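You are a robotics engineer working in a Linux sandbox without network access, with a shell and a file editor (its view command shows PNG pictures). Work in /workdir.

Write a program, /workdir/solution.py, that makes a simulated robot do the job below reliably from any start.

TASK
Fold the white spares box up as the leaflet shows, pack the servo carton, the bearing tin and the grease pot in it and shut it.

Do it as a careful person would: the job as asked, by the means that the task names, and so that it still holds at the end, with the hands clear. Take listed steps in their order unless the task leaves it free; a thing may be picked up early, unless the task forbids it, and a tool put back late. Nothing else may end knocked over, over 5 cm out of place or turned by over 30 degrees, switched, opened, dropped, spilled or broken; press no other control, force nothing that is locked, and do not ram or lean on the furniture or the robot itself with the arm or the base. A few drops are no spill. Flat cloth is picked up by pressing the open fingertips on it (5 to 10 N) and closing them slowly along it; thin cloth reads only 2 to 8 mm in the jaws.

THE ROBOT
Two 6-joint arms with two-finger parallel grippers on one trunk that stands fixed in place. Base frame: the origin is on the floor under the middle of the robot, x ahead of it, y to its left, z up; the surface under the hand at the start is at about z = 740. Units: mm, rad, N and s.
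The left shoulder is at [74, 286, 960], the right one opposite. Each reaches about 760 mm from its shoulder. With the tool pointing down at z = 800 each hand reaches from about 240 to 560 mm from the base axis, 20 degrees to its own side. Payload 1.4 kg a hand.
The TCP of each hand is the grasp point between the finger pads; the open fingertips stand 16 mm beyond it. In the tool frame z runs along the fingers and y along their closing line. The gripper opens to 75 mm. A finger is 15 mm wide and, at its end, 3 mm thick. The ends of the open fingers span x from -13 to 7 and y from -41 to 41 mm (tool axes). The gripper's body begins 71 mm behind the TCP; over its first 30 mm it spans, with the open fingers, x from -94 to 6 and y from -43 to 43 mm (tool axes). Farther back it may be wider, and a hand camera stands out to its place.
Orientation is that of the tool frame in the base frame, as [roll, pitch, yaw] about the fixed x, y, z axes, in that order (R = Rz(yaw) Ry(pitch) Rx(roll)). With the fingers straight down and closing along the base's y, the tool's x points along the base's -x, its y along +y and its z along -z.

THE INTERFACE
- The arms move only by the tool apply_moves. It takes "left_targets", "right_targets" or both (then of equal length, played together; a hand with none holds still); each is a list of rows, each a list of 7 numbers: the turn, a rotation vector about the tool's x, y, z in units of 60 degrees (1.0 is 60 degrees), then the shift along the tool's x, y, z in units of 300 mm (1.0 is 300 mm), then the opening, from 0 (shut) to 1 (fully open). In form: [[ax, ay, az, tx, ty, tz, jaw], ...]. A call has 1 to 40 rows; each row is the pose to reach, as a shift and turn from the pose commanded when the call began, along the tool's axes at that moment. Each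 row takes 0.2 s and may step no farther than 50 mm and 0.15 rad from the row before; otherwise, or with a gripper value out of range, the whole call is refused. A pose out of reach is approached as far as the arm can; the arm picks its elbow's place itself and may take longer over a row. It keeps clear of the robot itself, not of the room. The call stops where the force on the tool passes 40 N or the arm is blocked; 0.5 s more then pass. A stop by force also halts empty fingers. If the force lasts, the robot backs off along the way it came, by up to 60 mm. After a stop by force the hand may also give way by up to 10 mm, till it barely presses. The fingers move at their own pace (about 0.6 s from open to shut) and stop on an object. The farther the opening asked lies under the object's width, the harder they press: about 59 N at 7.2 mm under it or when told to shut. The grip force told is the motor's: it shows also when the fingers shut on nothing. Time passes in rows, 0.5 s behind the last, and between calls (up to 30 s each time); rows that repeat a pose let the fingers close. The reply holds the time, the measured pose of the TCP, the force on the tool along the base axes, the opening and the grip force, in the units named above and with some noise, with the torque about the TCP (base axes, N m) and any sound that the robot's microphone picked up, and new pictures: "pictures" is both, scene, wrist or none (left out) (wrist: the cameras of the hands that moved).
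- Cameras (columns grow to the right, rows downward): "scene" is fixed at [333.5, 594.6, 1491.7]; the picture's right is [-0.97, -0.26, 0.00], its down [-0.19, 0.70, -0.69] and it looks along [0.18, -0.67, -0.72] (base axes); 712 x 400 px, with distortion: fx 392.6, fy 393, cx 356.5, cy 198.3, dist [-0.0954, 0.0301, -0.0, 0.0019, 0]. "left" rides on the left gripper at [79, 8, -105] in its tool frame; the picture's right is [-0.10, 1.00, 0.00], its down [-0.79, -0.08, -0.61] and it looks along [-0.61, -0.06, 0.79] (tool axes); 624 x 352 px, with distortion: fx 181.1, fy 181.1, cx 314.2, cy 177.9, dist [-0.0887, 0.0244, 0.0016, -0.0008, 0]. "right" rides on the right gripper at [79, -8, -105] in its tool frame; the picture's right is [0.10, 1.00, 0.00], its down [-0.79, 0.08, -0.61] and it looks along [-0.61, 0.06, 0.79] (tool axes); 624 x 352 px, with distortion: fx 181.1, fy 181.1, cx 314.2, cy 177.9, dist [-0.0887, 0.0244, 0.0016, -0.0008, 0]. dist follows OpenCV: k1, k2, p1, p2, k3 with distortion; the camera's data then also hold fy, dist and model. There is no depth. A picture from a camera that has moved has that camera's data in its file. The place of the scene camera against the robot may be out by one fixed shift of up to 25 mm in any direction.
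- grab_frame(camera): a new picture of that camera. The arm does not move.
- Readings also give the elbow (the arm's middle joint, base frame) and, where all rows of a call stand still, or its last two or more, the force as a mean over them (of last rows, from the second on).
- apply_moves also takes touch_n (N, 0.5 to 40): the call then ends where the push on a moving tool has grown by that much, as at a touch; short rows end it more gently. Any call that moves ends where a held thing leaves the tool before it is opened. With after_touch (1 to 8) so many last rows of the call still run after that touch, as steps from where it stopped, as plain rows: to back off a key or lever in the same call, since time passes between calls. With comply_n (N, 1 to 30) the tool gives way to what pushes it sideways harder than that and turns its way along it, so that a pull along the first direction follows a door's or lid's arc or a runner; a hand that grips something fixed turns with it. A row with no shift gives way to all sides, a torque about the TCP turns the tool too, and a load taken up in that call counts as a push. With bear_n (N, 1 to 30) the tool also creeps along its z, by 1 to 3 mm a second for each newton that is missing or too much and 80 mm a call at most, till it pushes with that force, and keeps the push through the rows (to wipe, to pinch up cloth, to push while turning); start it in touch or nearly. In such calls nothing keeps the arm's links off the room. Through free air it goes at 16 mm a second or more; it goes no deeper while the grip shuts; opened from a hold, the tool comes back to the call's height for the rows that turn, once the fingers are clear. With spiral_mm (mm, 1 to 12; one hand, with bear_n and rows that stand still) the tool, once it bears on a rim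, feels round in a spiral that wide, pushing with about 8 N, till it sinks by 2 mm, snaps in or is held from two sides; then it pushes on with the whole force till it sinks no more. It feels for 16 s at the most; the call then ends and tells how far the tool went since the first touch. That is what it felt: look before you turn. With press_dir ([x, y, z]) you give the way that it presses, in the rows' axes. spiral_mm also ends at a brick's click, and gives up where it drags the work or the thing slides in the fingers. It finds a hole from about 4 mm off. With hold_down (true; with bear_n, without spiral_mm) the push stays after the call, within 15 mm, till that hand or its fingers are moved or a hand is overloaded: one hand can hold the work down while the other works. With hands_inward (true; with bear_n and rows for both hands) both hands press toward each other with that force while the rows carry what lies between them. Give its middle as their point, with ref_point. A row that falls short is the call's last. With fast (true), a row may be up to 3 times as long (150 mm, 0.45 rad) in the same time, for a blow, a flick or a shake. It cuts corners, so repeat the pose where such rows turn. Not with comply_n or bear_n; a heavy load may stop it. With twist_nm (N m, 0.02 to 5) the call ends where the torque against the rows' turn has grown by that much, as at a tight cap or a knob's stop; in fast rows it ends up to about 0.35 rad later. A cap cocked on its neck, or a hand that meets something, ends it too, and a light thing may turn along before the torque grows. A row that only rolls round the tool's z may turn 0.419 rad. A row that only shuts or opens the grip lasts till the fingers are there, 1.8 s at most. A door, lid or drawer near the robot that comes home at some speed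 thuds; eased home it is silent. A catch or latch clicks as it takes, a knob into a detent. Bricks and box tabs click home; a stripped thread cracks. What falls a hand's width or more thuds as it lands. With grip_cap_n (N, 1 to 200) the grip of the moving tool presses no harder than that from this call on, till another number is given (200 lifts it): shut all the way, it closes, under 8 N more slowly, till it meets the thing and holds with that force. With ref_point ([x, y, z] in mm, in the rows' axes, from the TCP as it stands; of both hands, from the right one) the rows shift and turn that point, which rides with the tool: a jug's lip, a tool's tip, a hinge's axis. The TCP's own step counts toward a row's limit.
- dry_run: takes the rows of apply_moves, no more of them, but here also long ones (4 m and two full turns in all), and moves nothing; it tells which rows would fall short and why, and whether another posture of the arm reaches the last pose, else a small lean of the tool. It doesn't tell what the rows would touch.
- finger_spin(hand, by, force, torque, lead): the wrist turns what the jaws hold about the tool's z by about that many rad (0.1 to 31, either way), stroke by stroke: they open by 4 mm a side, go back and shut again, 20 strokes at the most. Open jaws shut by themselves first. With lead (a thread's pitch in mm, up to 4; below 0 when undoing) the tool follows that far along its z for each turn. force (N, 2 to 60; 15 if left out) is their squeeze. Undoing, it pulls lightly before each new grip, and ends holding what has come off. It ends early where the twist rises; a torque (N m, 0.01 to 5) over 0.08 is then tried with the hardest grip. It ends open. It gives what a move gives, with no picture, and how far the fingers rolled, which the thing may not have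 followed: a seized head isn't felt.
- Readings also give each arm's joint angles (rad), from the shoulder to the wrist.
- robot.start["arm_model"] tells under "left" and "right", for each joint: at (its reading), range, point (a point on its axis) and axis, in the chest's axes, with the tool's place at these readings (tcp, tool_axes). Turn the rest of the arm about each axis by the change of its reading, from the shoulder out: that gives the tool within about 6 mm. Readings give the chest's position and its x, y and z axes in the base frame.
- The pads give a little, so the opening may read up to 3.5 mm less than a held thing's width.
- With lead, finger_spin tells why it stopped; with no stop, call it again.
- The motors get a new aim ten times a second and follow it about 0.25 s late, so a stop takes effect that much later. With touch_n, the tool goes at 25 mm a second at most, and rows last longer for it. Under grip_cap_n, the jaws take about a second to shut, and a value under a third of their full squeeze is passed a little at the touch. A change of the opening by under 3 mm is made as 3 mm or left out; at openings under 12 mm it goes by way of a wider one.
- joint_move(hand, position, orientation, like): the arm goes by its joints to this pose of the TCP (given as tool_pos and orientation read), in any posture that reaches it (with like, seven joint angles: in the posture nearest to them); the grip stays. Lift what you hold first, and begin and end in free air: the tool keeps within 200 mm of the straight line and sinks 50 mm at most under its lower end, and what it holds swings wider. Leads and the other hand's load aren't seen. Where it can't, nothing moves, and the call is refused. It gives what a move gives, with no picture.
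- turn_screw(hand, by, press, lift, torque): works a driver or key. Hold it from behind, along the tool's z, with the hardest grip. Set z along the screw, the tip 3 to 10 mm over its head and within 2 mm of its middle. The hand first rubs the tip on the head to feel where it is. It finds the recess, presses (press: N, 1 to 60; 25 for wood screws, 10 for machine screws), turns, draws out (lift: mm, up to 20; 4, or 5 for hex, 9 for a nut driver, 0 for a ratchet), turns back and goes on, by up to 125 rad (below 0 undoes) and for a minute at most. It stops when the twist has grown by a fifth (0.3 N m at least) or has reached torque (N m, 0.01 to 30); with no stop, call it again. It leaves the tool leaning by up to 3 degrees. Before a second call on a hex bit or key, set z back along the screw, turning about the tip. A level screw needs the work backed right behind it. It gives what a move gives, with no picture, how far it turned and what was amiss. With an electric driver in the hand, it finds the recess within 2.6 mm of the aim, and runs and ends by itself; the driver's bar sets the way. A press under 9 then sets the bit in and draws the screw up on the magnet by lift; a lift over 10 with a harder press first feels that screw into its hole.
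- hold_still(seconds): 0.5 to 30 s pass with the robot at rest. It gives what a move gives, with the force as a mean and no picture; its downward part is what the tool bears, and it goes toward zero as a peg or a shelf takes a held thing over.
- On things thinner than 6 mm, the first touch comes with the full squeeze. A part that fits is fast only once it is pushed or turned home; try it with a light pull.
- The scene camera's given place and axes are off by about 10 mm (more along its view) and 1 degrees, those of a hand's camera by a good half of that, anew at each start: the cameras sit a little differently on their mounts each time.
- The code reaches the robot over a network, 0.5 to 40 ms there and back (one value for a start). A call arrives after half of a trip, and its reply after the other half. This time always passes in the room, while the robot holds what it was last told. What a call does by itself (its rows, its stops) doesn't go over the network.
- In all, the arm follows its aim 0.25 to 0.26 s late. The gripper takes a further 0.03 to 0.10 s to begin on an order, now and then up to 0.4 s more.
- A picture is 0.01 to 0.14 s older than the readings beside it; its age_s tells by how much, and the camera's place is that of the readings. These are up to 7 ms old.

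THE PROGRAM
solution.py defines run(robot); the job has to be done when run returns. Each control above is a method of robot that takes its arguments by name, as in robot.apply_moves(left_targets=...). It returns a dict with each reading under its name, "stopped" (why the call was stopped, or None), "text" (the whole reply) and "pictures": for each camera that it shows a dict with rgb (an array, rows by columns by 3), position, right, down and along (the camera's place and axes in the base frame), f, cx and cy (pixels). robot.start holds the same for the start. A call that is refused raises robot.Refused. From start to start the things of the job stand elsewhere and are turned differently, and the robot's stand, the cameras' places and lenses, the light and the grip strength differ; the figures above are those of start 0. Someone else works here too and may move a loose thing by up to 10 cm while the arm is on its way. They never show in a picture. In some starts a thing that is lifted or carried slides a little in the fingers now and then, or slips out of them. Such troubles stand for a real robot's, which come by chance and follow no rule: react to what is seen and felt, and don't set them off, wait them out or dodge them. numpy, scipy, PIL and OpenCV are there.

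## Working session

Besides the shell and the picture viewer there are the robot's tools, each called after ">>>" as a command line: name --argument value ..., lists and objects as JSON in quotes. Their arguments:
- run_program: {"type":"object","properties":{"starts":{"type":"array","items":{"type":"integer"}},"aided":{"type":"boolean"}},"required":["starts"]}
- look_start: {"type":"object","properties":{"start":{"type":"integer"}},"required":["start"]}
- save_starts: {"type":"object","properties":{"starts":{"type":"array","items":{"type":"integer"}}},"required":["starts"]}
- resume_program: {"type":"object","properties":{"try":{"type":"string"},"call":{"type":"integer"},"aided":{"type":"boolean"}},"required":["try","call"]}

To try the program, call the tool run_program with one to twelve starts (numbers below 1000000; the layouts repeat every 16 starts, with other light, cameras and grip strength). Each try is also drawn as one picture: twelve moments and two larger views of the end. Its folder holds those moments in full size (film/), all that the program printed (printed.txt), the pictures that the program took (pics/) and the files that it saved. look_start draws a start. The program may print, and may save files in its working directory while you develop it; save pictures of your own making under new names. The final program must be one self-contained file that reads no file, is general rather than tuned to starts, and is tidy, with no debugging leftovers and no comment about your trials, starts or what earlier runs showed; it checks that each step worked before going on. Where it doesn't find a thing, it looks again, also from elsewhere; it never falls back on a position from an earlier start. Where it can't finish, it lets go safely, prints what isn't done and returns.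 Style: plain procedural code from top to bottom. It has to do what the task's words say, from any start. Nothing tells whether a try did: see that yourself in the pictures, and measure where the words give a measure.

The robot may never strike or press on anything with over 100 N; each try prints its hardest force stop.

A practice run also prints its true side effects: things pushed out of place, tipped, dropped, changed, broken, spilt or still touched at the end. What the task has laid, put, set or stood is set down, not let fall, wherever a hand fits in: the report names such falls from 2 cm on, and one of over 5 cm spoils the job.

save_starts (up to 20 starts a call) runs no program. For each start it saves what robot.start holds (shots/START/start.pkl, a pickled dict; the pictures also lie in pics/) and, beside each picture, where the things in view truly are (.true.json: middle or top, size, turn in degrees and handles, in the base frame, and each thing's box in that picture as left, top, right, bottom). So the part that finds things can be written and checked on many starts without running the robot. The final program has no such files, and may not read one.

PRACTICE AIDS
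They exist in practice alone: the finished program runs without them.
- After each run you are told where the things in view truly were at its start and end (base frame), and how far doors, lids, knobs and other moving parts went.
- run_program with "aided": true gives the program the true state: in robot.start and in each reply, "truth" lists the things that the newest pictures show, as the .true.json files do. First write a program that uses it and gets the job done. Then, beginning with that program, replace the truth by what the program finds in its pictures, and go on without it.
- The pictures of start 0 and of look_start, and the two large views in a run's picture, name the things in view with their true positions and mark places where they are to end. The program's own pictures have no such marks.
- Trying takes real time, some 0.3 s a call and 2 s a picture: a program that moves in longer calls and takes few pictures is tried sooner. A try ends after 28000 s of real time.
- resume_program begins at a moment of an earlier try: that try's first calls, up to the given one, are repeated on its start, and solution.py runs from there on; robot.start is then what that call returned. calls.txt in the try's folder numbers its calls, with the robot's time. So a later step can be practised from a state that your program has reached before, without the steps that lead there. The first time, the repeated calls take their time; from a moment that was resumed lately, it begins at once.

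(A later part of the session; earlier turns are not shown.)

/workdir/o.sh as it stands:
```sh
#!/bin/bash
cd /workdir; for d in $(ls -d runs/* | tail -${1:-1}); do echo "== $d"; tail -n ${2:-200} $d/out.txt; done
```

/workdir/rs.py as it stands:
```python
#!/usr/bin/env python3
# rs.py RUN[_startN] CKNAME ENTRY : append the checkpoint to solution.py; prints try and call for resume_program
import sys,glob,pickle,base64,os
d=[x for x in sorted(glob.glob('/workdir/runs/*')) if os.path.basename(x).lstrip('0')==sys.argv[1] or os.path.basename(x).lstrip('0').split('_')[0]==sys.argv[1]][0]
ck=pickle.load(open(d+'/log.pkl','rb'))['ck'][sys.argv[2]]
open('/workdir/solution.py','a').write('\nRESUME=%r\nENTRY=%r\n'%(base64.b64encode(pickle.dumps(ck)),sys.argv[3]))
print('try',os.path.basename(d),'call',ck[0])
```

```bash
cd /workdir && sed -n 350,388p dev/core.py && cat dev/job.py
```

```text
                tracks[hand].append((q, jaw, force))
        now = goal
    play({hand: track[1:] + track[-1:] * rest for hand, track in tracks.items()}, **options)


def travel(paths):
    """Take each hand through its poses in free air, by its joints."""
    tracks = {}
    for hand, path in paths.items():
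        q, jaw, tracks[hand] = S["aim"][hand], S["jaw"][hand], []
        for pose in path:
            goal = joints_for(hand, pose, home_joints(hand, pose[0]))
            shares = np.linspace(0, 1, 41)
            way = [forward(hand, q + f * (goal - q))[:2] for f in shares]
            rows = np.cumsum([0] + [max(np.linalg.norm(b[0] - a[0]) / 38, np.linalg.norm(rotvec(a[1].T @ b[1])) / 0.115)
                                    + 1e-6 for a, b in zip(way, way[1:])])
            for f in np.interp(np.linspace(0, rows[-1], int(np.ceil(rows[-1])) + 1)[1:], rows, shares):
                tracks[hand].append((q + f * (goal - q), jaw + f * (pose[2] - jaw), np.zeros(3)))
            q, jaw = goal, pose[2]
    count = max(map(len, tracks.values()))
    play({hand: track + track[-1:] * (count - len(track)) for hand, track in tracks.items()})


def settle(hand, within=1.0):
    """In free air: nudge the joints that friction left off their aim."""
    for _ in range(3):
        aim, q = S["aim"][hand], read_joints(hand)
        if np.linalg.norm(forward(hand, aim)[0] - forward(hand, q)[0]) < within:
            return
        lead = S["drift"][hand] * DEADBAND
        off = aim - q
        lead = np.where(np.abs(off) < 0.001, lead, np.where(off * lead > 0, lead + off, np.sign(off) * DEADBAND * 0.9))
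        pose = forward(hand, aim + lead)[:2]
        rows = {hand + "_targets": [row(S["sent"][hand], pose, S["jaw"][hand])] * 2}
        S["reply"] = S["robot"].apply_moves(**rows)
        S["sent"][hand], S["drift"][hand] = pose, lead / DEADBAND
        note("settle", S["reply"])




# ------------------------------------------------------------ the job's poses
# Poses are given about the box: x away from the robot, y toward the lid, z up.  Where the
# lid points to the right, everything is mirrored and the hands change roles.

def plan_frame(place=None):
    x, y, yaw = S["x"][[BOX, BOX + 1, BOX + 5]] if place is None else place
    return vec(x, y, TABLE), rot(UP * yaw) @ np.diag([S["mirror"], 1, 1])


def at(x, y, z, heading, lean=(0, 0), jaw=0.0, force=(0, 0, 0), pad=0, frame=None):
    """A hand's pose; with pad (1 or -1) the place is that of one finger."""
    origin, axes = frame or plan_frame()
    tool = tool_axes(heading, lean)
    tip = origin + axes @ (vec(x, y, z) - tool[:, 1] * pad * jaw / 2)
    return tip, axes @ tool * vec(1, np.linalg.det(axes), 1), jaw, axes @ vec(*force)


def in_box(point):
    origin, axes = plan_frame()
    return (point - origin) @ axes


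def panel(name, side):
    """The name of the far (1) or near (-1) one of a pair of panels."""
    return name + ("+" if side * S["mirror"] > 0 else "-")


def easy(hand, point, turn=0.0, lean=(0, 0), jaw=JAW):
    """A pose over a point of the base frame that comes easily to the arm."""
    out = point - S["model"][hand]["points"][0]
    return reachable(hand, (point, tool_axes(np.degrees(np.arctan2(out[1], out[0])) + turn, lean), jaw, np.zeros(3)))


def raised(hand, pose, height, jaw=None):
    """The pose at another height over the table, with no force."""
    return reachable(hand, (vec(*pose[0][:2], TABLE + height), pose[1], pose[2] if jaw is None else jaw, np.zeros(3)))


def parked(hand):
    return easy(hand, vec(330, 340 * SIDE[hand], TABLE + 150))


def park(*hands):
    travel({hand: [parked(hand)] for hand in hands})


# ------------------------------------------------------------------ folding

FINGERS = np.array([(x, side * y, -h) for h in range(0, 41, 2) for side in (-1, 1)
                    for y in [2 + 0.105 * h] for x in (min(5 + 0.3 * h, 7), -4 - 0.8 * h)], float)


def hold(hand, x, y, heading, lean, force=16.0):
    """Press the floor panel to the table with closed fingers."""
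    pose = reachable(hand, at(x, y, CARD + 1, heading, lean))
    travel({hand: [raised(hand, pose, 75)]})
    move({hand: [raised(hand, pose, 10), raised(hand, pose, -3), raised(hand, pose, -4), (*pose[:3], -UP * force)]})


def lift_off(*hands, height=75):
    """Stop pushing and go straight up."""
    move({hand: [(*aimed_pose(hand)[:3], np.zeros(3)), raised(hand, aimed_pose(hand), height)] for hand in hands})


def brace(hand, force):
    """The pose in which the holding hand also takes a sideways force."""
    tip, tool, jaw, push = aimed_pose(hand)
    return tip, tool, jaw, push[:3] * UP + force[:3] * vec(1, 1, 0)


def pushed_to(hand, name):
    """How far the closed fingers have folded a panel (degrees), their lever, and the way they fold it."""
    tip, tool = hand_pose(hand)
    parent, point, way, outline = PANELS[name]
    origin, axes = panel_frames(S["x"])[parent]
    local = (tip + FINGERS @ tool.T - origin) @ axes
    out = (local[:, :2] - point) @ way
    lever = np.hypot(out, local[:, 2])
    flat = local[:, :2] + np.outer(lever - out, way)
    gaps = np.array([cv2.pointPolygonTest(outline.astype(np.float32), tuple(p), True) for p in flat])
    angle = np.arctan2(local[:, 2], out) + CARD / 2 / lever
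    best = np.argmax(np.where(gaps > -1, angle, -9))
    if gaps[best] <= -1:
        raise Trouble("the fingers missed the " + name)
    normal = axes @ vec(*(-np.sin(angle[best]) * vec(*way)), np.cos(angle[best]))
    return np.degrees(angle[best]), lever[best], normal


def pry(hand, other, crease, way, length, heading, lean, force, degrees=38):
    """Raise a flat panel a little, by the friction of a finger's pad on its cut edge."""
    way, tool = vec(*way, 0), tool_axes(heading, lean)
    pad = np.sign(tool[:, 1] @ way)

    def pose(out, z, inward=0.0, up=0.0):
        return at(*(vec(*crease, z) + way * out), heading, lean, 56, UP * up - way * inward, pad)

    def finger():
        place = in_box(hand_pose(hand)[0]) + tool[:, 1] * pad * 28 - vec(*crease, 0)
        return place @ way, place[2]

    travel({hand: [raised(hand, pose(length + 9, 0), 75)]})
    move({hand: [pose(length + 9, 14), pose(length + 9, 5), pose(length + 9, 0), pose(length + 9, 0, 0, -4)]}, rest=1)
    say("  down", np.array(finger()), S["reply"][hand + "_force"])
    move({hand: [pose(length, 0, 4, -4), pose(length, 0, force, -4)],
          other: [aimed_pose(other), brace(other, -0.5 * pose(0, 0, force)[3])]}, step=4, rest=1)
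    say("  edge", np.array(finger()), S["reply"][hand + "_force"])
    ground, top = finger()[1], length * np.sin(np.radians(degrees))
    for rise in range(8, int(top) + 36, 8):
        z = min(rise, top)
        move({hand: [pose(np.sqrt(length ** 2 - z ** 2), z, force * (1 - 0.25 * z / top), 1 + 0.25 * (rise - z))]}, step=4, rest=1)
        if finger()[1] - ground > top - 3:
            break
    tsay("  pried %s %s %d" % (np.round(finger(), 1), S["reply"][hand + "_force"], rise), None)
    move({hand: [(*aimed_pose(hand)[:3], np.zeros(3)), pose(length + 8, top + 8)],
          other: [brace(other, np.zeros(3))]}, step=10)
    tsay("  freed", None)


def fold_over(hand, other, crease, way, length, heading, lean, moment, end):
    """Pry a flat panel up and bend it to an angle from which it springs back to about upright."""
    pry(hand, other, crease, way, length, heading, lean, 8.5)
    way, lever = vec(*way, 0), length - 17

    def pose(out, z, inward=0.0, up=0.0):
        return at(*(vec(*crease, z) + way * out), heading, lean, 0, UP * up - way * inward)

    def bent(degrees, share=1.0):
        c, s = np.cos(np.radians(degrees)), np.sin(np.radians(degrees))
        if degrees < 90:
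            return pose(length * c, max(length * s - 17, 4), 5.5, 2 * c)
        return pose(lever * c + 2 * s, lever * s + 1.5 - 1.5 * c, *(share * moment / lever * vec(s, c)))

    def go(label, *poses, rest=1):
        move({hand: list(poses)}, step=8, rest=rest)
        place = in_box(hand_pose(hand)[0]) - vec(*crease, 0)
        tsay("  %s %s F%s" % (label, np.round([place @ way, place[2]]), np.round(S["reply"][hand + "_force"] @ plan_frame()[1])), None)

    go("up", pose(length + 12, 25), pose(length + 10, 3), pose(length - 3, 3), pose(length - 5, 4, 3, 2), bent(40), bent(65), bent(90))
    go("over", *[bent(a) for a in np.linspace(110, end, 4)], rest=8)
    go("off", bent(end, 0), bent(120, 0), pose(0, lever + 4), pose(10, 75))


def fold_side(side):
    hand, other = (S["lid hand"], S["front hand"])[::side]
    S["tag"] = panel("side", side)
    hold(other, -55 * side, -15 * side, -70, (14 * side, 12 * side))
    fold_over(hand, other, (91.5 * side, 0), (side, 0), 50.5, -90 * side, (-8 * side, -12 * side), 200, 140)
    expect(panel("side", side), 77, 8)
    inspect(other)


def ready(hand):
    """The pose in which a hand waits over its own end of the box."""
    end = 1 if hand == S["lid hand"] else -1
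    return reachable(hand, at(10, 150 * end, 110, 0, (0, -12 * end), JAW))


def inspect(holder):
    """Take both hands back and look at the box."""
    worker = HANDS[holder == "left"]
    travel({worker: [ready(worker)]})
    lift_off(holder, height=85)
    travel({holder: [ready(holder)]})
    loosen_box(2, 1)
    look(*HANDS)
    cheat()


def swing(hand, pose, reached, angle, end, lever, effort):
    """Push a panel round its crease in steps, each as hard as the last one showed to be needed."""
    most = 2.5 * effort
    for _ in range(14):
        aim = min(angle + 24, end)
        move({hand: [pose(aim, effort)]}, step=10, rest=1)
        angle = reached()
        tsay("    aim %.0f got %.0f effort %.1f" % (aim, angle, effort), None)
        if angle > end - 5:
            return
        effort = np.clip(effort + 0.08 * lever * np.radians(aim - angle), 0, most)
    raise Trouble("a panel does not go round")


def fold_ear(hand, name, side, end):
    """Start an ear with a twist between the fingers, which spares its wall, and push it round."""
    cheat()
    hinge = 91.5 + 42 / np.tan(np.radians(fold(panel("side", side))))
    first, lean = (-85 if side < 0 and end < 0 else -90 * end), (0, -8 * end)
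    pad = side * np.sign(tool_axes(first)[0, 1])

    def pose(degrees, force=0.0, jaw=36, lever=47, z=33, pad=pad):
        c, s = np.cos(np.radians(degrees)), np.sin(np.radians(degrees))
        heading = first + side * end * min(1.25 * degrees, 65)
        return reachable(hand, at((hinge - lever * s) * side, (70.7 + lever * c) * end, z, heading, lean, jaw,
                                  (-force * side * c, -force * end * s, 0), pad))

    def reached():
        tip, tool = hand_pose(hand)
        x, y, _ = in_box(tip + tool[:, 1] * pad * S["mirror"] * 18)
        return np.degrees(np.arctan2(hinge - x * side, y * end - 70.7)) % 360

    travel({hand: [raised(hand, pose(0, 0, 54, 38, pad=0), 80)]})
    look(hand)
    move({hand: [pose(0, 0, 54, 38, z=80, pad=0), pose(0, 0, 54, 38, pad=0)]})
    move({hand: [pose(0, 0, 9, 38, pad=0)] * 3 + [pose(a, 0, 9, 38, pad=0) for a in (17, 35, 52)]}, step=12, rest=1)
    tsay("  twisted", None)
    move({hand: [pose(56, 1.2, 9, 40), pose(62, 1.2, 22, 43), pose(68, 1.2)]}, step=6)
    swing(hand, pose, reached, 68, 126, 46, 1.2)
    move({hand: [pose(120), pose(95), pose(65), pose(65, z=80)]})
    tsay("  in", None)
    expect(name, 76, 8)


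def fold_ears(end):
    hand, other = (S["lid hand"], S["front hand"])[::end]
    hold(other, -12, -45 * end, 0, (0, 28 * end))
    for side in (-1, 1):
        S["tag"] = name = panel("back ear" if end > 0 else "front ear", side)
        fold_ear(hand, name, side, end)
    inspect(other)


def fold_front():
    hand, other = S["front hand"], S["lid hand"]
    S["tag"] = "front"
    hold(other, -14, 25, 0, (0, -25))
    pry(hand, other, (0, -74.1), (0, -1), 106.4, 0, (0, 14), 6.5, 48)

    def pose(y, z, forward=0.0, up=0.0, lean=14, jaw=0):
        return reachable(hand, at(-6, y, z, 0, (0, lean), jaw, (0, forward, up), 1))

    def go(*poses, rest=1):
        move({hand: list(poses)}, step=10, rest=rest)
        tip, tool = hand_pose(hand)
        tsay("  %s F%s j%.0f" % (np.round(in_box(tip + tool[:, 1] * S["mirror"] * S["jaw"][hand] / 2)), np.round(S["reply"][hand + "_force"] @ plan_frame()[1]), S["reply"][hand + "_opening"]), None)

    def lifted(degrees):
        c, s = np.cos(np.radians(degrees)), np.sin(np.radians(degrees))
        return pose(-70 - 104 * c, 104 * s - 20, 3.7, 2 * c)

    go(pose(-200, 55), pose(-198, 12), pose(-174, 12), lifted(25), lifted(45), lifted(65))
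    go(lifted(85), lifted(100))
    checkpoint("front up")
    roll()


def steer(hand, poses, within=3.0, most=5.0, tries=3):
    """Follow poses against a load, adding the force that each miss shows to be lacking."""
    extra = np.zeros(3)
    for tip, tool, jaw, force in poses:
        for _ in range(tries):
            move({hand: [(tip, tool, jaw, force + extra)]}, step=8, rest=1)
            miss = tip - hand_pose(hand)[0]
            now, _, axes, points = forward(hand, S["aim"][hand])
            levers = np.cross(axes, now - points)
            tsay("  miss %s F%s j%.0f" % (np.round(miss @ plan_frame()[1]), np.round((force + extra) @ plan_frame()[1], 1), S["reply"][hand + "_opening"]), None)
            extra = extra + 0.8 * np.linalg.solve(levers.T @ (levers / STIFFNESS[:, None]), miss)
            extra *= min(1.0, most / (np.linalg.norm(extra) + 1e-9))
            if np.linalg.norm(miss) < within:
                break


def roll():
    hand, other = S["front hand"], S["lid hand"]
    S["tag"] = "roll"
    hold(other, -14, 25, 0, (0, -25))

    def pose(wall, bend, forward, down, lean, jaw=None, off=0):
        a, b, c = np.radians([wall, wall + 0.55 * bend, wall + bend])
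        y, z = (vec(-74.1, 1.5) + 50.9 * vec(-np.cos(a), np.sin(a)) + 7 * vec(-np.cos(b), np.sin(b))
                + 38 * vec(-np.cos(c), np.sin(c)) - (1.5 + off) * vec(np.sin(c), np.cos(c)))
        jaw = min(JAW, (y + 77) / np.cos(np.radians(lean))) if jaw is None else jaw
        return reachable(hand, at(-6, y, z, 0, (0, lean), jaw, (0, forward, -down), 1))

    first = pose(51, 52, 0, 0, 25, 0, 15)
    travel({hand: [raised(hand, first, 125)]})
    move({hand: [first]})
    steer(hand, [pose(62, 56, 0.7, 0.5, 22, 0), pose(76, 64, 1, 1.5, 20, 40), pose(86, 78, 0.6, 3.5, 20, 72), pose(88, 92, 0, 5, 20, 72)], 4)
    snap("scene"), snap(hand), snap(other)
    checkpoint("level")
    steer(hand, [pose(82, 105, -1, 5.5, 20, 66), pose(84, 120, -0.5, 6, 17), pose(87, 135, 0, 6, 12), pose(88, 150, 0, 5, 6), pose(90, 165, 0, 3, 0)], 4, tries=2)
    snap("scene"), snap(hand), snap(other)
    move({hand: [pose(90, 178, 0, 0, 0, 0)]}, step=3, rest=5)
    tsay("squeezed %s" % S["reply"][hand + "_opening"], None)
    move({hand: [pose(90, 150, 0, 0, 0, 45)]}, rest=3)
    lift_off(hand, height=80)
    inspect(other)
    snap("scene")
    tsay("rolled", None)
    checkpoint("rolled")


# --------------------------------------------------------------- getting ready

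def find_blank():
    for hand in HANDS:
        resync(hand)
    park(*HANDS)
    shot = snap("scene")
    found = match_blank(shot, np.radians(np.arange(0, 360, 4)))
    S["x"][[BOX, BOX + 1, BOX + 5]] = found[0], found[1], wrap(found[2])
    if not acquire(shot, found):
        raise Trouble("the flat box was not found")
    S["mirror"] = 1 if np.cos(S["x"][BOX + 5]) > 0 else -1
    S["lid hand"], S["front hand"] = HANDS[::S["mirror"]]


def survey(hand, views):
    """Look at the flat blank from some sides, to learn where the hand truly is."""
    for i, (x, y, z, turn, lean) in enumerate(views):
        side = SIDE[hand]
        travel({hand: [easy(hand, box_frame()[0] + vec(x, y * side, z), turn * side, (0, lean * side))]})
        shot = snap(hand)
        if i == 0:
            tips = find_fingertips(shot)
            if tips is not None:
                fit_mount(shot, tips)
            say(hand, tips is not None, acquire(shot, match_blank(shot, S["x"][BOX + 5] + np.radians(np.arange(-12, 13, 3)))))
        else:
            x, cov, matches, points = fit(shot)
            say(hand, matches, points, "tip change", forward(hand, true_joints(hand, shot["joints"], x))[0] - hand_pose(hand)[0], "box", x[BOX:BOX + 2])
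            S["x"], S["cov"] = x, cov
            note("fit", None, shot, matches, points)
    park(hand)


def drag_blank(goal):
    """Slide the flat blank to (x, y, yaw) with a fingertip of each hand on it."""
    start = S["x"][[BOX, BOX + 1, BOX + 5]]
    change = np.r_[goal[:2] - start[:2], wrap(goal[2] - start[2])]
    spots = {}
    for hand, y in ((S["front hand"], -155), (S["lid hand"], 200)):
        middle = at(0, y, 0, 0, frame=plan_frame(start + change / 2))[0]
        spots[hand] = (np.clip(400 - middle[0], -55, 55), y)

    def pose(hand, share, z, force=0.0):
        frame = plan_frame(start + share * change)
        point, ahead = (at(*spots[hand], z, 0, frame=f)[0] for f in (frame, plan_frame(start + (share + 0.01) * change)))
        return (*easy(hand, point, jaw=0)[:3], force * (0.5 * unit(ahead - point) - UP))

    travel({hand: [pose(hand, 0, 50)] for hand in HANDS})
    move({hand: [pose(hand, 0, 12), (*pose(hand, 0, CARD)[:3], -5 * UP)] for hand in HANDS}, rest=1)
    tsay("down %s" % [np.round(hand_pose(h)[0] - aimed_pose(h)[0]) for h in HANDS], None)
    for f in (0.25, 0.5, 0.75, 1):
        move({hand: [pose(hand, f, CARD, 5)] for hand in HANDS}, step=12, rest=1)
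        tsay("drag %s %s" % (np.round((start + f * change) * vec(1, 1, 57.3)), [np.round(hand_pose(h)[0] - aimed_pose(h)[0]) for h in HANDS]), None)
    lift_off(*HANDS, height=50)
    S["x"][[BOX, BOX + 1, BOX + 5]] = start + change
    loosen_box(25, 8)
    park(*HANDS)
    shot = snap("scene")
    acquire(shot, match_blank(shot, S["x"][BOX + 5] + np.radians(np.arange(-30, 31, 3))))
    tsay("dragged %s" % np.round(S["x"][[BOX, BOX + 1, BOX + 5]] * vec(1, 1, 57.3)), None)


VIEWS = [(-10, 0, 150, 0, 0), (40, 20, 70, 40, 0), (-20, -50, 70, -50, -15), (20, 40, 90, 70, -20)]


def work_place(x=380.0):
    return vec(x, 30 * S["mirror"], np.radians(20 if S["mirror"] > 0 else 160))


def folds():
    fold_side(1)
    checkpoint("far")
    folds1()


def folds1():
    fold_side(-1)
    checkpoint("sides")
    folds2()


def folds2():
    fold_ears(1)
    fold_ears(-1)
    checkpoint("ears")
    fold_front()
```

```bash
cd /workdir && cat dev/lid.py dev/nip.py dev/x5.py dev/x8.py dev/x9.py dev/dbg.py dev/dry.py
```

```text
def tilted(frame, degrees):
    """A frame tipped forward over the front wall's foot."""
    origin, axes = frame
    turn, foot = about("x", degrees), vec(0, -75.6, 0)
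    return origin + axes @ (foot - turn @ foot), axes @ turn


def lid_place(x=385.0):
    return vec(x, -105 * S["mirror"], np.radians(0 if S["mirror"] > 0 else 180))


def press_ears():
    """Bend the back ears right round to their walls, so that they stay clear of the back crease."""
    hand, other = S["lid hand"], S["front hand"]
    S["tag"] = "press"
    travel({other: [at(0, -70.6, 80, 0, (0, 0), 45)]})
    move({other: [at(0, -70.6, 20, 0, (0, 0), 45)]})
    move({other: [at(0, -70.6, 20, 0, (0, 0), 5)]}, rest=4)
    move({other: [at(0, -70.6, 20, 0, (0, 0), 5, -10 * UP)]})
    for side in (-1, 1):
        def pose(degrees, force=0.0, z=30):
            c, s = np.cos(np.radians(degrees)), np.sin(np.radians(degrees))
            return reachable(hand, at((91.5 - 43 * s) * side, 70.7 + 43 * c, z, -90, (6 * side, -33), 0, (-force * side * c, -force * s, 0)))

        travel({hand: [raised(hand, pose(40), 85)]})
        move({hand: [pose(40), pose(70, 0.3), pose(100, 1), pose(125, 1.6), pose(150, 2.2), pose(168, 3.5)]}, step=10, rest=3)
        tsay("  pressed %s" % np.round(in_box(hand_pose(hand)[0])), None)
        move({hand: [pose(150), pose(120), pose(95), pose(70), pose(65, z=85)]}, step=15)
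        tsay("  back", None)
        expect(panel("back ear", side), 92, 5)
    travel({hand: [ready(hand)]})
    checkpoint("pressed")
    raise_back()


def raise_back():
    hand, other = S["lid hand"], S["front hand"]
    S["tag"] = "back"
    start, goal = S["x"][[BOX, BOX + 1, BOX + 5]], lid_place()
    change = np.r_[goal[:2] - start[:2], wrap(goal[2] - start[2])]

    def grip(z, jaw, share=0.0, tilt=0.0):
        return at(0, -70.6, z, 0, (0, 0), jaw, frame=tilted(plan_frame(start + share * change), tilt))

    tsay("pinched %s %s" % (S["reply"][other + "_opening"], S["reply"][other + "_grip_force"]), None)
    move({other: [grip(22, 5, f) for f in (0, 0.5, 1)]}, step=15)
    S["x"][[BOX, BOX + 1, BOX + 5]] = start + change
    loosen_box(8, 3)
    tsay("moved %s" % look(hand), None)
    say(S["x"][[BOX, BOX + 1, BOX + 5]] * vec(1, 1, 57.3))

    def pose(y, z, lean, forward=0.0, up=0.0):
        return reachable(hand, at(0, y, z, 0, (0, -lean), 0, (0, -forward, up)))

    travel({hand: [pose(345, 90, 45)]})
    move({other: [grip(22, 5, 1, 10)], hand: [pose(335, 10, 45)]}, step=10)
    tsay("tilted", None)
    move({hand: [pose(272, 8, 45)]}, step=15)
    move({other: [(*grip(20, 5, 1)[:3], -4 * UP)], hand: [pose(266, 22, 45, 0, 0.6)]}, step=10)
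    tsay("under", None)
    for a in (30, 45, 60, 75, 90, 103):
        c, s = np.cos(np.radians(a)), np.sin(np.radians(a))
        move({hand: [pose(74 + 190 * c + 3 * s, 190 * s - max(45 - a, 0) * 0.7, 45, 1.4 * s, 1.4 * c)]}, step=20, rest=1)
        tsay("  %d %s" % (a, np.round(in_box(hand_pose(hand)[0]))), None)
    snap("scene")
    checkpoint("upright")
    move({hand: [pose(74 + 190 * np.cos(np.radians(a)), 190 * np.sin(np.radians(a)), 45) for a in (85, 70, 55, 42)]}, step=20)
    tsay("let go", None)
    move({hand: [pose(275, 165, 45), pose(265, 225, 35)]})
    checkpoint("raised")
    flatten()


def flatten():
    hand, other = S["lid hand"], S["front hand"]

    def pose(a, force=0.0, lever=120):
        c, s = np.cos(np.radians(a)), np.sin(np.radians(a))
        return reachable(hand, at(0, 74 + lever * c, 3 + lever * s, 0, (0, -10), 0, (0, force * s, -force * c)))

    move({hand: [raised(hand, pose(62), 200), pose(62)]})
    for a, f in ((45, 0.5), (30, 1), (15, 2), (0, 4)):
        move({hand: [pose(a, f)]}, step=12, rest=1)
        tsay("  %d %s" % (a, np.round(in_box(hand_pose(hand)[0]))), None)
    S["robot"].hold_still(seconds=3)
    move({hand: [pose(15, 1), pose(30), pose(45), pose(62), raised(hand, pose(62), 200)]}, step=12)
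    tsay("flattened once", None)
    S["reply"] = S["robot"].hold_still(seconds=10)
    tsay("later")
    move({other: [(*aimed_pose(other)[:2], 45, np.zeros(3))]}, rest=3)
    lift_off(other, height=85)
    tsay("free")
    checkpoint("flat")


def nip(hand, crease, way, length, heading, degrees=40, press=18.0, grip=10.0):
    """Raise a flat panel: one finger presses behind its crease, the other grips its cut edge and tips it up."""
    way, (origin, axes) = vec(*way, 0), plan_frame()
    spin = np.cross(axes @ way, UP)

    def pose(inner, tilt, width, jaw, z=CARD, down=0.0, lift=0.0):
        c, s = np.cos(np.radians(tilt)), np.sin(np.radians(tilt))
        tip, tool, _, _ = at(*(vec(*crease, z + s * width / 2) + way * (inner + c * width / 2)), heading, tilt * way[:2])
        return tip, tool, jaw, np.r_[-UP * down, spin * c * width / 2 * (down + 2 * lift)]

    def state():
        tip, tool = hand_pose(hand)
        along = tool[:, 1] * np.sign(tool[:, 1] @ axes @ way)
        width = S["reply"][hand + "_opening"]
        return (in_box(tip - along * width / 2) - vec(*crease, 0)) @ way, np.degrees(np.arcsin(along[2])), width

    def show(label):
        tsay("  %s %s g%.0f F%s" % (label, np.round(state(), 1), S["reply"][hand + "_grip_force"], np.round(S["reply"][hand + "_force"] @ axes)), None)

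    inner = length + 7 - JAW
    travel({hand: [raised(hand, pose(inner, -2, JAW, JAW), 70)]})
    move({hand: [pose(inner, -2, JAW, JAW, 12), pose(inner, -2, JAW, JAW, 3), pose(inner, -2.3, JAW, JAW, 3, press, -5)]}, rest=1)
    show("down")
    move({hand: [pose(inner, -2.3, JAW - 7, 0, 3, press, -5)]}, rest=6, grip_cap_n=grip)
    show("shut")
    inner, _, width = state()
    back = width - length
    for angle in np.linspace(0, degrees, 5)[1:]:
        c, s = np.cos(np.radians(angle)), np.sin(np.radians(angle))
        tilt = np.degrees(np.arctan2(length * s - CARD, length * c + back))
        move({hand: [pose(inner, tilt, np.hypot(length * s - CARD, length * c + back), 0, 3, press, 4)]}, step=6, rest=1)
        show("%.0f/%.0f" % (angle, tilt))
    tip, tool, _, load = aimed_pose(hand)
    move({hand: [(tip, tool, JAW, load)]}, rest=3, grip_cap_n=200)
    lift_off(hand)
    show("free")


def nips():
    L, F = S["lid hand"], S["front hand"]
    for tag, hand, crease, way, length, heading in (
            ("flap", L, (0, 262.6), (0, 1), 43.4, 0), ("wing+", L, (87.2, 210), (1, 0), 41.3, -90), ("wing-", L, (-87.2, 210), (-1, 0), 41.3, -90),
            ("side+", L, (91.5, 0), (1, 0), 50.5, -90), ("side-", F, (-91.5, 0), (-1, 0), 50.5, 90), ("top", F, (-10, -125), (0, -1), 55.5, 0)):
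        S["tag"] = tag
        try:
            nip(hand, crease, way, length, heading)
        except Trouble as e:
            say("TROUBLE", e)
            move({hand: [(*aimed_pose(hand)[:2], JAW, np.zeros(3))]}, rest=3, grip_cap_n=200)
            lift_off(hand)
        travel({hand: [ready(hand)]})
        loosen_box(4, 2)
        snap("scene")
        cheat()
        look(hand)
        park(hand)
        tsay(tag)
def job(robot):
    begin(robot); S['tag']='find'; find_blank(); say('scene',S['x'][BOX:BOX+6])
    for h in HANDS: survey(h,VIEWS[:2])
    checkpoint('seen'); S['tag']='drag'
    drag_blank(work_place())
    for h in HANDS: survey(h,VIEWS)
    checkpoint('placed')
    folds()
def probe():
    hand, other = S["front hand"], S["lid hand"]
    def pose(wall, bend, forward, down, lean, jaw=None, off=0):
        a, b, c = np.radians([wall, wall + 0.55 * bend, wall + bend])
        y, z = (vec(-74.1, 1.5) + 50.9 * vec(-np.cos(a), np.sin(a)) + 7 * vec(-np.cos(b), np.sin(b))
                + 38 * vec(-np.cos(c), np.sin(c)) - (1.5 + off) * vec(np.sin(c), np.cos(c)))
        jaw = min(JAW, (y + 77) / np.cos(np.radians(lean))) if jaw is None else jaw
        return reachable(hand, at(-6, y, z, 0, (0, lean), jaw, (0, forward, -down), 1))
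    def go(p, **o):
        move({hand: [p]}, step=6, rest=3, **o)
        tip, tool = hand_pose(hand)
        tsay("  %s F%s j%.1f g%.0f" % (np.round(in_box(tip)), np.round(S["reply"][hand + "_force"] @ plan_frame()[1]), S["reply"][hand + "_opening"], S["reply"][hand + "_grip_force"]), None)
    steer(hand, [pose(80, 90, -2.5, 5.5, 20, 75), pose(81, 105, -2, 6, 20, 72)], 3.5)
    steer(hand, [pose(84, 122, -2, 6, 15, 56), pose(87, 137, -2, 4.5, 10, 42), pose(89, 150, -1, 2.5, 5)], 4, tries=1)
    for jaw in (21, 17.5, 14, 10.5):
        go(at(-6, -76 + jaw / 2, 17, 0, (0, 0), jaw, (0, 0, -2)))
    snap(other)
    for down in (8, 15, 22):
        go(at(-6, -71, 17, 0, (0, 0), 10.5, (0, 0, -down)))
    snap(other)
    for jaw in (14, 17.5, 25):
        go(at(-6, -76 + jaw / 2, 14, 0, (0, 0), jaw, (0, 0, -3)))
    snap(other)
def probe2():
    hand, other = S["front hand"], S["lid hand"]
    def go(p, **o):
        move({hand: [p]}, step=6, rest=3)
        tip, tool = hand_pose(hand)
        tsay("  %s F%s j%.1f g%.0f" % (np.round(in_box(tip)), np.round(S["reply"][hand + "_force"] @ plan_frame()[1]), S["reply"][hand + "_opening"], S["reply"][hand + "_grip_force"]), None)
    for jaw, down in ((9.5, 0), (9.5, 10), (9.5, 20), (13, 10), (25, 0)):
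        go(at(-6, -73, 9, 0, (0, 0), jaw, (0, 0, -down)))
    snap(other)
    checkpoint("squeezed")
    go(at(-6, -73, 70, 0, (0, 0), 25))
    go(at(-6, -71, 70, 0, (0, 0), 0))
    for down in (5, 15, 22): go(at(-6, -71, 56, 0, (0, 0), 0, (0, 0, -down)))
    lift_off(hand, height=80)
    inspect(other)
    snap("scene")
    tsay("rolled", None)
    checkpoint("rolled")


# ---- development only
import pickle, copy, time
LOG=[]
def note(kind,reply,shot=None,*more):
    e={'kind':kind,'wall':time.time(),'tag':S.get('tag'),'more':more,'x':S['x'].copy(),'aim':dict(S['aim']),'sent':dict(S['sent']),'drift':dict(S['drift'])}
    if reply is not None: e['reply']={k:v for k,v in reply.items() if k not in('pictures','text')}; e['text']=[l for l in reply.get('text','').split('\n') if not l.startswith(('left_','right_','chest','clock')) and 'joints allow' not in l]
    if reply is not None and 'truth' in reply: S['truth']=reply['truth']
    if reply is not None:
        for k,v in reply.items():
            if 'sound' in k or 'heard' in k or 'micro' in k or (k=='stopped' and v): say('!!',k,str(v)[:70])
    if kind=='snap': e['shot']={k:v for k,v in shot.items() if k!='smooth'}; e['cov']=S['cov'].astype(np.float64)
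    if kind=='fit' and 'x' in shot: e['x']=shot['x']
    LOG.append(e)
OUT=[]
def say(*a):
    OUT.append(' '.join(str(np.round(v,1)) if isinstance(v,(np.ndarray,float)) else str(v) for v in a))
def dump():
    pickle.dump({'ck':CK,'log':LOG,'model':S['model'],'mount':S['mount'],'S':{k:v for k,v in S.items() if k not in('robot','reply')}},open('log.pkl','wb'))
    open('out.txt','w').write('\n'.join(OUT)+'\n')
NAMES={'left side':'side-','right side':'side+','left front ear':'front ear-','right front ear':'front ear+','left back ear':'back ear-','right back ear':'back ear+','front wall':'front','wall top':'top','inner wall':'inner','back wall':'back','lid':'lid','lid flap':'flap','left lid wing':'wing-','right lid wing':'wing+'}
def tangles(tr=None):
    return {NAMES[t['name'][17:]]:t['now'] for t in (tr or S.get('truth',[])) if 'now' in t and t['name'][17:] in NAMES}
def tbox(tr=None):
    for t in (tr or S.get('truth',[])):
        if t['name']=='white spares box': return t['centre'],t['yaw'],t['tilt']
def tsay(label,cam='scene'):
    if cam: snap(cam)
    b=tbox(); now={k:round(v) for k,v in tangles().items()}
    if b: now['box']='%d,%d,%d,%d,%d'%(b[0][0],b[0][1],b[0][2]-741,b[1],b[2])
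    ch={k:v for k,v in now.items() if (v!=SEEN.get(k) if k=='box' else abs(v-SEEN.get(k,0))>1)}; SEEN.update(ch)
    say(label,'|',' '.join('%s=%s'%(k.replace(' ear','E').replace('front','F').replace('back','B') if 'ear' in k else k,v) for k,v in sorted(ch.items())))
SEEN={}
def cheat():
    for k,v in tangles().items(): expect(k,v,0.5)
CK={}
class Counted:
    def __init__(s,r,n): s.r=r; s.n=n; s.Refused=r.Refused; s.start=r.start
    def __getattr__(s,k):
        f=getattr(s.r,k)
        def g(**kw):
            s.n+=1
            return f(**kw)
        return g
def checkpoint(name):
    CK[name]=(S['robot'].n,copy.deepcopy({k:({a:b for a,b in v.items() if a!='pictures'} if k=='reply' else v) for k,v in S.items() if k!='robot'}))
    say('CK',name,S['robot'].n)
def run(robot):
    try:
        if 'RESUME' in globals():
            import base64
            n,st=pickle.loads(base64.b64decode(RESUME)); S.update(st); S['robot']=Counted(robot,n)
            globals()[ENTRY]()
        else: job(Counted(robot,0))
    except Exception as e:
        import traceback; say('EXC',repr(e),[(f.name,f.lineno) for f in traceback.extract_tb(e.__traceback__)])
        try: S['tag']='exc'; tsay('at exc')
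        except Exception: pass
    checkpoint('end'); dump()
# offline clearance check: dry.py 'code' [x y yaw mirror]
import sys,pickle,collections
import numpy as np
np.set_printoptions(precision=1,suppress=True,linewidth=170)
src=''.join(open('/workdir/dev/%s.py'%n).read() for n in ('core','job','lid','nip'))
exec(src); NCORE=open('/workdir/dev/core.py').read().count('\n')
st=pickle.load(open('/workdir/shots/8/start.pkl','rb'))
class R: start=st
begin(R)
nop=lambda *a,**k:None
cheat=note=say=tsay=checkpoint=settle=resync=nop
look=lambda *a:100
class DD(dict):
    def __missing__(s,k): return 0.0 if 'opening' in k else np.zeros(3)
S['reply']=DD(); S['robot'].hold_still=nop
def tangles(): return {}
def read_joints(h,r=None): return S['aim'][h]
def hand_pose(h): return aimed_pose(h)[:2]
NM=['tip','finger','fback','body','cyl','cam','stick','j5','wrist','fore']; RAD=np.array([4,12,14,18,31,17,7,49,53,40.])
def spheres(h,q,jaw):
    tip,Rm,ax,P=forward(h,q); out=[]
    T=lambda *v:tip+Rm@vec(*v)
    for s in(-1,1):
        out+=[(0,T(0,s*(jaw/2+1),-4)),(1,T(-10,s*(jaw/2+2),-35)),(2,T(-8,s*(jaw/2+8),-70)),(2,T(-45,s*(jaw/2+8),-68)),(2,T(-80,s*(jaw/2+8),-80))]
        out+=[(3,T(x,s*25,-105)) for x in(-12,-44,-76)]
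    out+=[(4,T(-44,0,-z)) for z in(125,155,185)]
    out+=[(5,T(86,8*SIDE[h],-131))]+[(6,T(-44+130*f,8*SIDE[h]*f,-165+34*f)) for f in(.4,.6,.8)]
    out+=[(7,P[4]),(8,P[3]),(8,(P[3]+P[4])/2)]
    e=P[2]; u=unit(P[3]-e); n=np.cross(u,ax[2])
    out+=[(9,P[3]+(e-P[3])*f+n*60*f*.8) for f in(.15,.3,.45,.6)]
    return np.array([k for k,_ in out]),np.array([p for _,p in out])
def plate(frames,name,p):
    o,A=frames[name]; l=(p-o)@A; ol=PANELS[name][3].astype(np.float32)
    d=np.array([max(0,-cv2.pointPolygonTest(ol,(float(a),float(b)),True)) for a,b in l[:,:2]])
    return np.hypot(d,l[:,2])-1.5
REP=collections.OrderedDict(); ROWS=collections.Counter()
def rec(k,v,w):
    d=REP.setdefault(S.get('tag'),{})
    if k not in d or v<d[k][0]:
        f=sys._getframe(2); ch=[]
        while f and f.f_code.co_name!='<module>':
            if f.f_code.co_name not in('play','move','travel','go'): ch.append('%s:%d'%(f.f_code.co_name,f.f_lineno-NCORE))
            f=f.f_back
        d[k]=(v,w+('@'+'<'.join(ch[:2]) if k!='far' and v<15 else ''))
def play(tracks,**o):
    fr=panel_frames(S['x']); n=max(map(len,tracks.values())); ROWS[S.get('tag')]+=n+2.5
    for i in range(n):
        for h,t in tracks.items(): S['aim'][h],S['jaw'][h],S['push'][h]=t[i]
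        sp={h:spheres(h,S['aim'][h],S['jaw'][h]) for h in HANDS}
        (k,p),(k2,p2)=sp['left'],sp['right']; d=np.linalg.norm(p[:,None]-p2,axis=2)-RAD[k][:,None]-RAD[k2]
        a,b=np.unravel_index(d.argmin(),d.shape); rec('arms',d.min(),NM[k[a]]+'/'+NM[k2[b]])
        def led(h):
            q=S['aim'][h]; return q+wind_up(h,q,S['push'][h])*1.07
        (k,p),(k2,p2)=[spheres(h,led(h),S['jaw'][h]) for h in HANDS]; d=np.linalg.norm(p[:,None]-p2,axis=2)-RAD[k][:,None]-RAD[k2]
        a,b=np.unravel_index(d.argmin(),d.shape); rec('arms',d.min(),'C:'+NM[k[a]]+'/'+NM[k2[b]])
        for h,kk,pp in (('left',k,p),('right',k2,p2)):
            q=led(h); lo,hi=S['model'][h]['range'].T; m=np.minimum(q-lo,hi-q)+.05; rec('joint',100*m.min(),'C:%s%d'%(h[0],m.argmin()+1))
            d=np.hypot(np.maximum(pp[:,0]-160,0),np.maximum(pp[:,2]-875,0))-RAD[kk]; d[kk==9]=999; rec('beam',d.min(),'C:'+h[0]+NM[kk[d.argmin()]])
        for h in tracks:
            k,p=sp[h]; q=S['aim'][h]; lo,hi=S['model'][h]['range'].T; m=np.minimum(q-lo,hi-q); rec('joint',100*m.min(),'%s%d'%(h[0],m.argmin()+1))
            d=np.hypot(np.maximum(p[:,0]-160,0),np.maximum(p[:,2]-875,0))-RAD[k]; d[k==9]=999; rec('beam',d.min(),h[0]+NM[k[d.argmin()]])
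            d=p[:,0]+RAD[k]-.3*(p[:,2]-740); rec('far',-d.max(),h[0]+NM[k[d.argmax()]])
            d=(p[:,2]-740-RAD[k]); d[k==0]=99; rec('table',d.min(),h[0]+NM[k[d.argmin()]])
            for name in PANELS:
                if abs(fr[name][1][2,2])<.999 or fr[name][0][2]>745:
                    d=plate(fr,name,p)-RAD[k]
                    if d.min()<6: rec(h[0]+':'+name,d.min(),NM[k[d.argmin()]])
def report():
    for t,d in REP.items(): print('%-11s %3.0fs'%(t,ROWS[t]*.2),' '.join('%s=%d(%s)'%(k,v,w) for k,(v,w) in d.items() if v<{'arms':40,'joint':25,'beam':40,'table':8}.get(k,99)))
if __name__=='__main__':
    x,y,yaw,m=[float(v) for v in sys.argv[2:6]] if len(sys.argv)>2 else (380,30,20,1)
    S['mirror']=m=int(m); S['lid hand'],S['front hand']=HANDS[::m]
    S['x'][[BOX,BOX+1,BOX+5]]=x,y*m,np.radians(yaw if m>0 else 180-yaw)
    for h in HANDS: p=parked(h); S['aim'][h]=joints_for(h,p,home_joints(h,p[0]))
    snap=nop
    def setf(**k):
        for n,v in k.items():
            for c in CREASES:
                if c.rstrip('+-')==n.replace('_',' '): expect(c,v,1)
    try: exec(sys.argv[1])
    except Trouble as e:
        import traceback; print('TROUBLE',e,[(f.name,f.lineno-src.count('\n',0,src.index("# ------------------------------------------------------------ the job's"))+2) for f in traceback.extract_tb(e.__traceback__)][2:])
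    report()
```

```bash
cd /workdir && sed -i "s/return 0.0 if 'opening' in k else/return 0.0 if 'opening' in k or 'grip' in k else/" dev/dry.py && python3 dev/dry.py 'nips()' && tail -c 200 solution.py | cut -c1-100 && grep -c nips solution.py
```

```text
flap         12s beam=17(C:lcam) far=-380(lfback)
wing+        16s far=-463(lfback)
wing-        16s beam=-11(C:lfback@nip:499<nips:523) far=-380(lfback)
side+        16s joint=16(l4) far=-547(lfback)
side-        18s beam=6(C:rfback@nip:499<nips:523) far=-497(rfback)
top          13s far=-503(rfback)
Q+9CQPsJ8tvhEwnK+QLbm/7F0kr6FjDZRGCsFvy8txxm0QyO/IBl477XzCz/u8vgnKC65Pmo5iFA2VK8+mU4mZamF1D6UdJRijAN
ENTRY='nips'
2
```

```bash
cd /workdir && ./mk.sh dev/core.py dev/job.py dev/lid.py dev/nip.py dev/x5.py dev/dbg.py && ./rs.py 15_start0 placed nips
```

```text
try 015_start0 call 41
```

>>> resume_program --try "015_start0" --call 41 --aided true

```text
start 0: the program ran to its end; ended at 185 s after 78 calls; force stops 0; side effects: none; picture: runs/034_start0/film.png
truly, at the start (base frame, mm): white spares box middle [419.0, -33.0, 741.0], turned 28.0 degrees; servo carton middle [520.0, -328.0, 750.0], turned 93.0 degrees; white spares box inside top [418.0, -31.0, 743.0], turned 28.0 degrees; bearing tin middle [435.0, -281.0, 749.0], turned -64.0 degrees; grease pot middle [580.0, -243.0, 750.0], turned -107.0 degrees; white spares box left back ear middle [269.0, -1.0, 741.0], turned to 0.0 degrees (shut 90.0, open 0.0); white spares box left lid wing middle [231.0, 90.0, 741.0], turned to 0.0 degrees (shut 90.0, open 0.0); white spares box back wall middle [372.0, 55.0, 741.0], turned to -0.0 degrees (shut 90.0, open 0.0); white spares box lid middle [326.0, 138.0, 741.0], turned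 to -0.0 degrees (shut 90.0, open 0.0); white spares box left front ear middle [364.0, -177.0, 741.0], turned to -0.0 degrees (shut 90.0, open 0.0); white spares box left side middle [316.0, -89.0, 741.0], turned to 0.0 degrees (shut 90.0, open 0.0); white spares box lid flap middle [284.0, 217.0, 741.0], turned to 0.0 degrees (shut 90.0, open 0.0); white spares box right lid wing middle [418.0, 191.0, 741.0], turned to 0.0 degrees (shut 90.0, open 0.0); white spares box right back ear middle [475.0, 110.0, 741.0], turned to 0.0 degrees (shut 90.0, open 0.0); white spares box wall top middle [480.0, -146.0, 741.0], turned to -0.0 degrees (shut 90.0, open 0.0); white spares box inner wall middle [494.0, -171.0, 741.0], turned to -0.0 degrees (shut 90.0, open 0.0)
truly, at the end (base frame, mm): white spares box middle [401.0, 29.0, 742.0], turned 22.0 degrees; servo carton middle [520.0, -328.0, 750.0], turned 93.0 degrees; white spares box inside top [401.0, 31.0, 743.0], turned 22.0 degrees; bearing tin middle [435.0, -281.0, 749.0], turned -64.0 degrees; grease pot middle [580.0, -243.0, 750.0], turned -107.0 degrees; white spares box lid flap middle [296.0, 293.0, 746.0], turned to 12.0 degrees (shut 90.0, open 0.0); white spares box lid middle [330.0, 210.0, 742.0], turned to -0.0 degrees (shut 90.0, open 0.0); white spares box right lid wing middle [427.0, 252.0, 742.0], turned to 1.3 degrees (shut 90.0, open 0.0); white spares box left lid wing middle [230.0, 173.0, 742.0], turned to 0.1 degrees (shut 90.0, open 0.0); white spares box back wall middle [364.0, 122.0, 742.0], turned to 0.0 degrees (shut 90.0, open 0.0); white spares box right back ear middle [473.0, 165.0, 743.0], turned to 0.3 degrees (shut 90.0, open 0.0); white spares box left front ear middle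 [330.0, -107.0, 746.0], turned to -0.0 degrees (shut 90.0, open 0.0); white spares box left back ear middle [256.0, 78.0, 746.0], turned to 0.2 degrees (shut 90.0, open 0.0); white spares box inner wall middle [459.0, -117.0, 745.0], turned to -1.4 degrees (shut 90.0, open 0.0); white spares box wall top middle [449.0, -90.0, 742.0], turned to 7.9 degrees (shut 90.0, open 0.0); white spares box right side middle [510.0, 72.0, 743.0], turned to 2.4 degrees (shut 90.0, open 0.0)
truly, parts that move: white spares box left back ear turns from 90 (shut) to 0 (open) degrees: 0 at the start, 0 to 0.2 on the way, 0.2 at the end; white spares box left lid wing turns from 90 (shut) to 0 (open) degrees: 0 at the start, 0 to 0.1 on the way, 0.1 at the end; white spares box back wall turns from 90 (shut) to 0 (open) degrees: -0 at the start, -0.2 to 0.1 on the way, 0 at the end; white spares box lid turns from 90 (shut) to 0 (open) degrees: -0 at the start, -0.1 to 0.1 on the way, -0 at the end; white spares box left front ear turns from 90 (shut) to 0 (open) degrees: -0 at the start, -0 to -0 on the way, -0 at the end; white spares box left side turns from 90 (shut) to 0 (open) degrees: 0 at the start, 0 to 31.2 on the way, 9.7 at the end; white spares box lid flap turns from 90 (shut) to 0 (open) degrees: 0 at the start, 0 to 29.9 on the way, 12 at the end; white spares box right lid wing turns from 90 (shut) to 0 (open) degrees: 0 at the start, 0 to 9.5 on the way, 1.3 at the end
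```

```bash
cd /workdir && ./o.sh
```

```text
== runs/034_start0
  down [-22.   -1.7  74.9] g0 F[ 0. -3. 22.] | box=380,14,1,21,0
  shut [-21.1  -1.4  69.3] g13 F[-1.  2. 20.] | box=380,16,1,21,0
  10/4 [-21.6   3.7  68.9] g10 F[-0.  0. 19.] | flap=9
  20/10 [-22.7   9.8  68.2] g6 F[ 0.  0. 22.] | flap=20
  30/16 [-22.9  16.3  66.5] g9 F[-1.  0. 22.] | flap=30
  40/23 [-18.   22.6  46.5] g0 F[-1. -1. 16.] | box=379,20,1,21,0 flap=12
  free [-24.3  23.5  74.5] g0 F[-1. -1. -1.] | box=379,21,1,21,0
flap | 
  down [-25.1  -1.8  74.2] g0 F[-4. -0. 18.] | 
  shut [-21.2  -0.9  66.1] g8 F[ 3. -1. 17.] | box=380,22,1,21,0 wing+=2
  10/4 [-20.4   4.1  65.8] g6 F[ 1. -1. 16.] | wing+=10
  20/10 [-14.9  10.1  48.6] g0 F[ 0. -3. 17.] | box=381,22,1,21,0 wing+=1
  30/16 [-11.1  15.6  29.7] g0 F[-0. -1. 14.] | box=383,24,1,21,0
  40/23 [-6.7 20.9 10.5] g0 F[ 1. -3. 13.] | box=385,26,1,20,0
  free [-26.6  23.1  74.9] g0 F[-0.  1. -2.] | box=383,25,1,20,0
wing+ | 
TROUBLE a move ended early: row 12 (row 12: the arm would meet the robot's body; short by 8.0 mm and 0.052 rad)
wing- | 
  down [-17.2  -1.9  74.5] g0 F[-2. -2. 18.] | box=383,25,0,20,0
  shut [-16.7  -1.9  65.8] g9 F[ 1. -2. 17.] | box=385,25,0,21,0
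  10/5 [-17.    5.5  65.5] g7 F[ 1. -2. 17.] | side+=10
  20/13 [-11.3  13.1  45.8] g0 F[-1.  0. 14.] | box=387,26,0,21,0 side+=2
  30/21 [-6.8 20.2 26.2] g0 F[-2. -4. 16.] | box=392,27,0,21,0
  40/29 [-2.  26.9  2.1] g0 F[-1. -2.  9.] | box=396,29,0,21,0
  free [-19.9  29.3  74.9] g0 F[-0.  1. -1.] | box=394,28,1,21,0
side+ | 
  down [-16.4  -2.4  74.9] g0 F[-2.  0. 22.] | box=394,28,0,21,0
  shut [-15.6  -1.8  69.3] g12 F[-5. -0. 22.] | box=392,28,0,21,0
  10/5 [-15.1   4.9  68.9] g10 F[-2.  0. 21.] | side-=10
  20/12 [-13.9  12.2  68.2] g6 F[-3. -1. 20.] | side-=20
  30/20 [-13.   20.1  66.8] g10 F[-3.  0. 20.] | side-=31
TROUBLE the right hand does not reach [303.   1. 758.]
side- | box=400,32,0,22,0
  down [-10.   -1.8  74.9] g0 F[-0.  1. 22.] | side-=10
  shut [-8.2 -1.9 65.5] g11 F[ 1. -2. 23.] | box=401,29,0,22,0
  10/6 [-8.1  5.8 65.1] g10 F[-1. -1. 22.] | inner=5 top=5
  20/14 [-8.2 14.1 64.8] g6 F[-3. -1. 20.] | inner=10 top=11
  30/23 [-8.1 22.7 63.3] g7 F[-3. -2. 20.] | inner=15 top=17
  40/32 [-7.3 32.  60.9] g6 F[-1. -1. 18.] | top=28
  free [-9.9 32.6 74.9] g0 F[5. 1. 0.] | box=401,29,1,22,0 inner=-1 top=8
top | 
CK end 119
```

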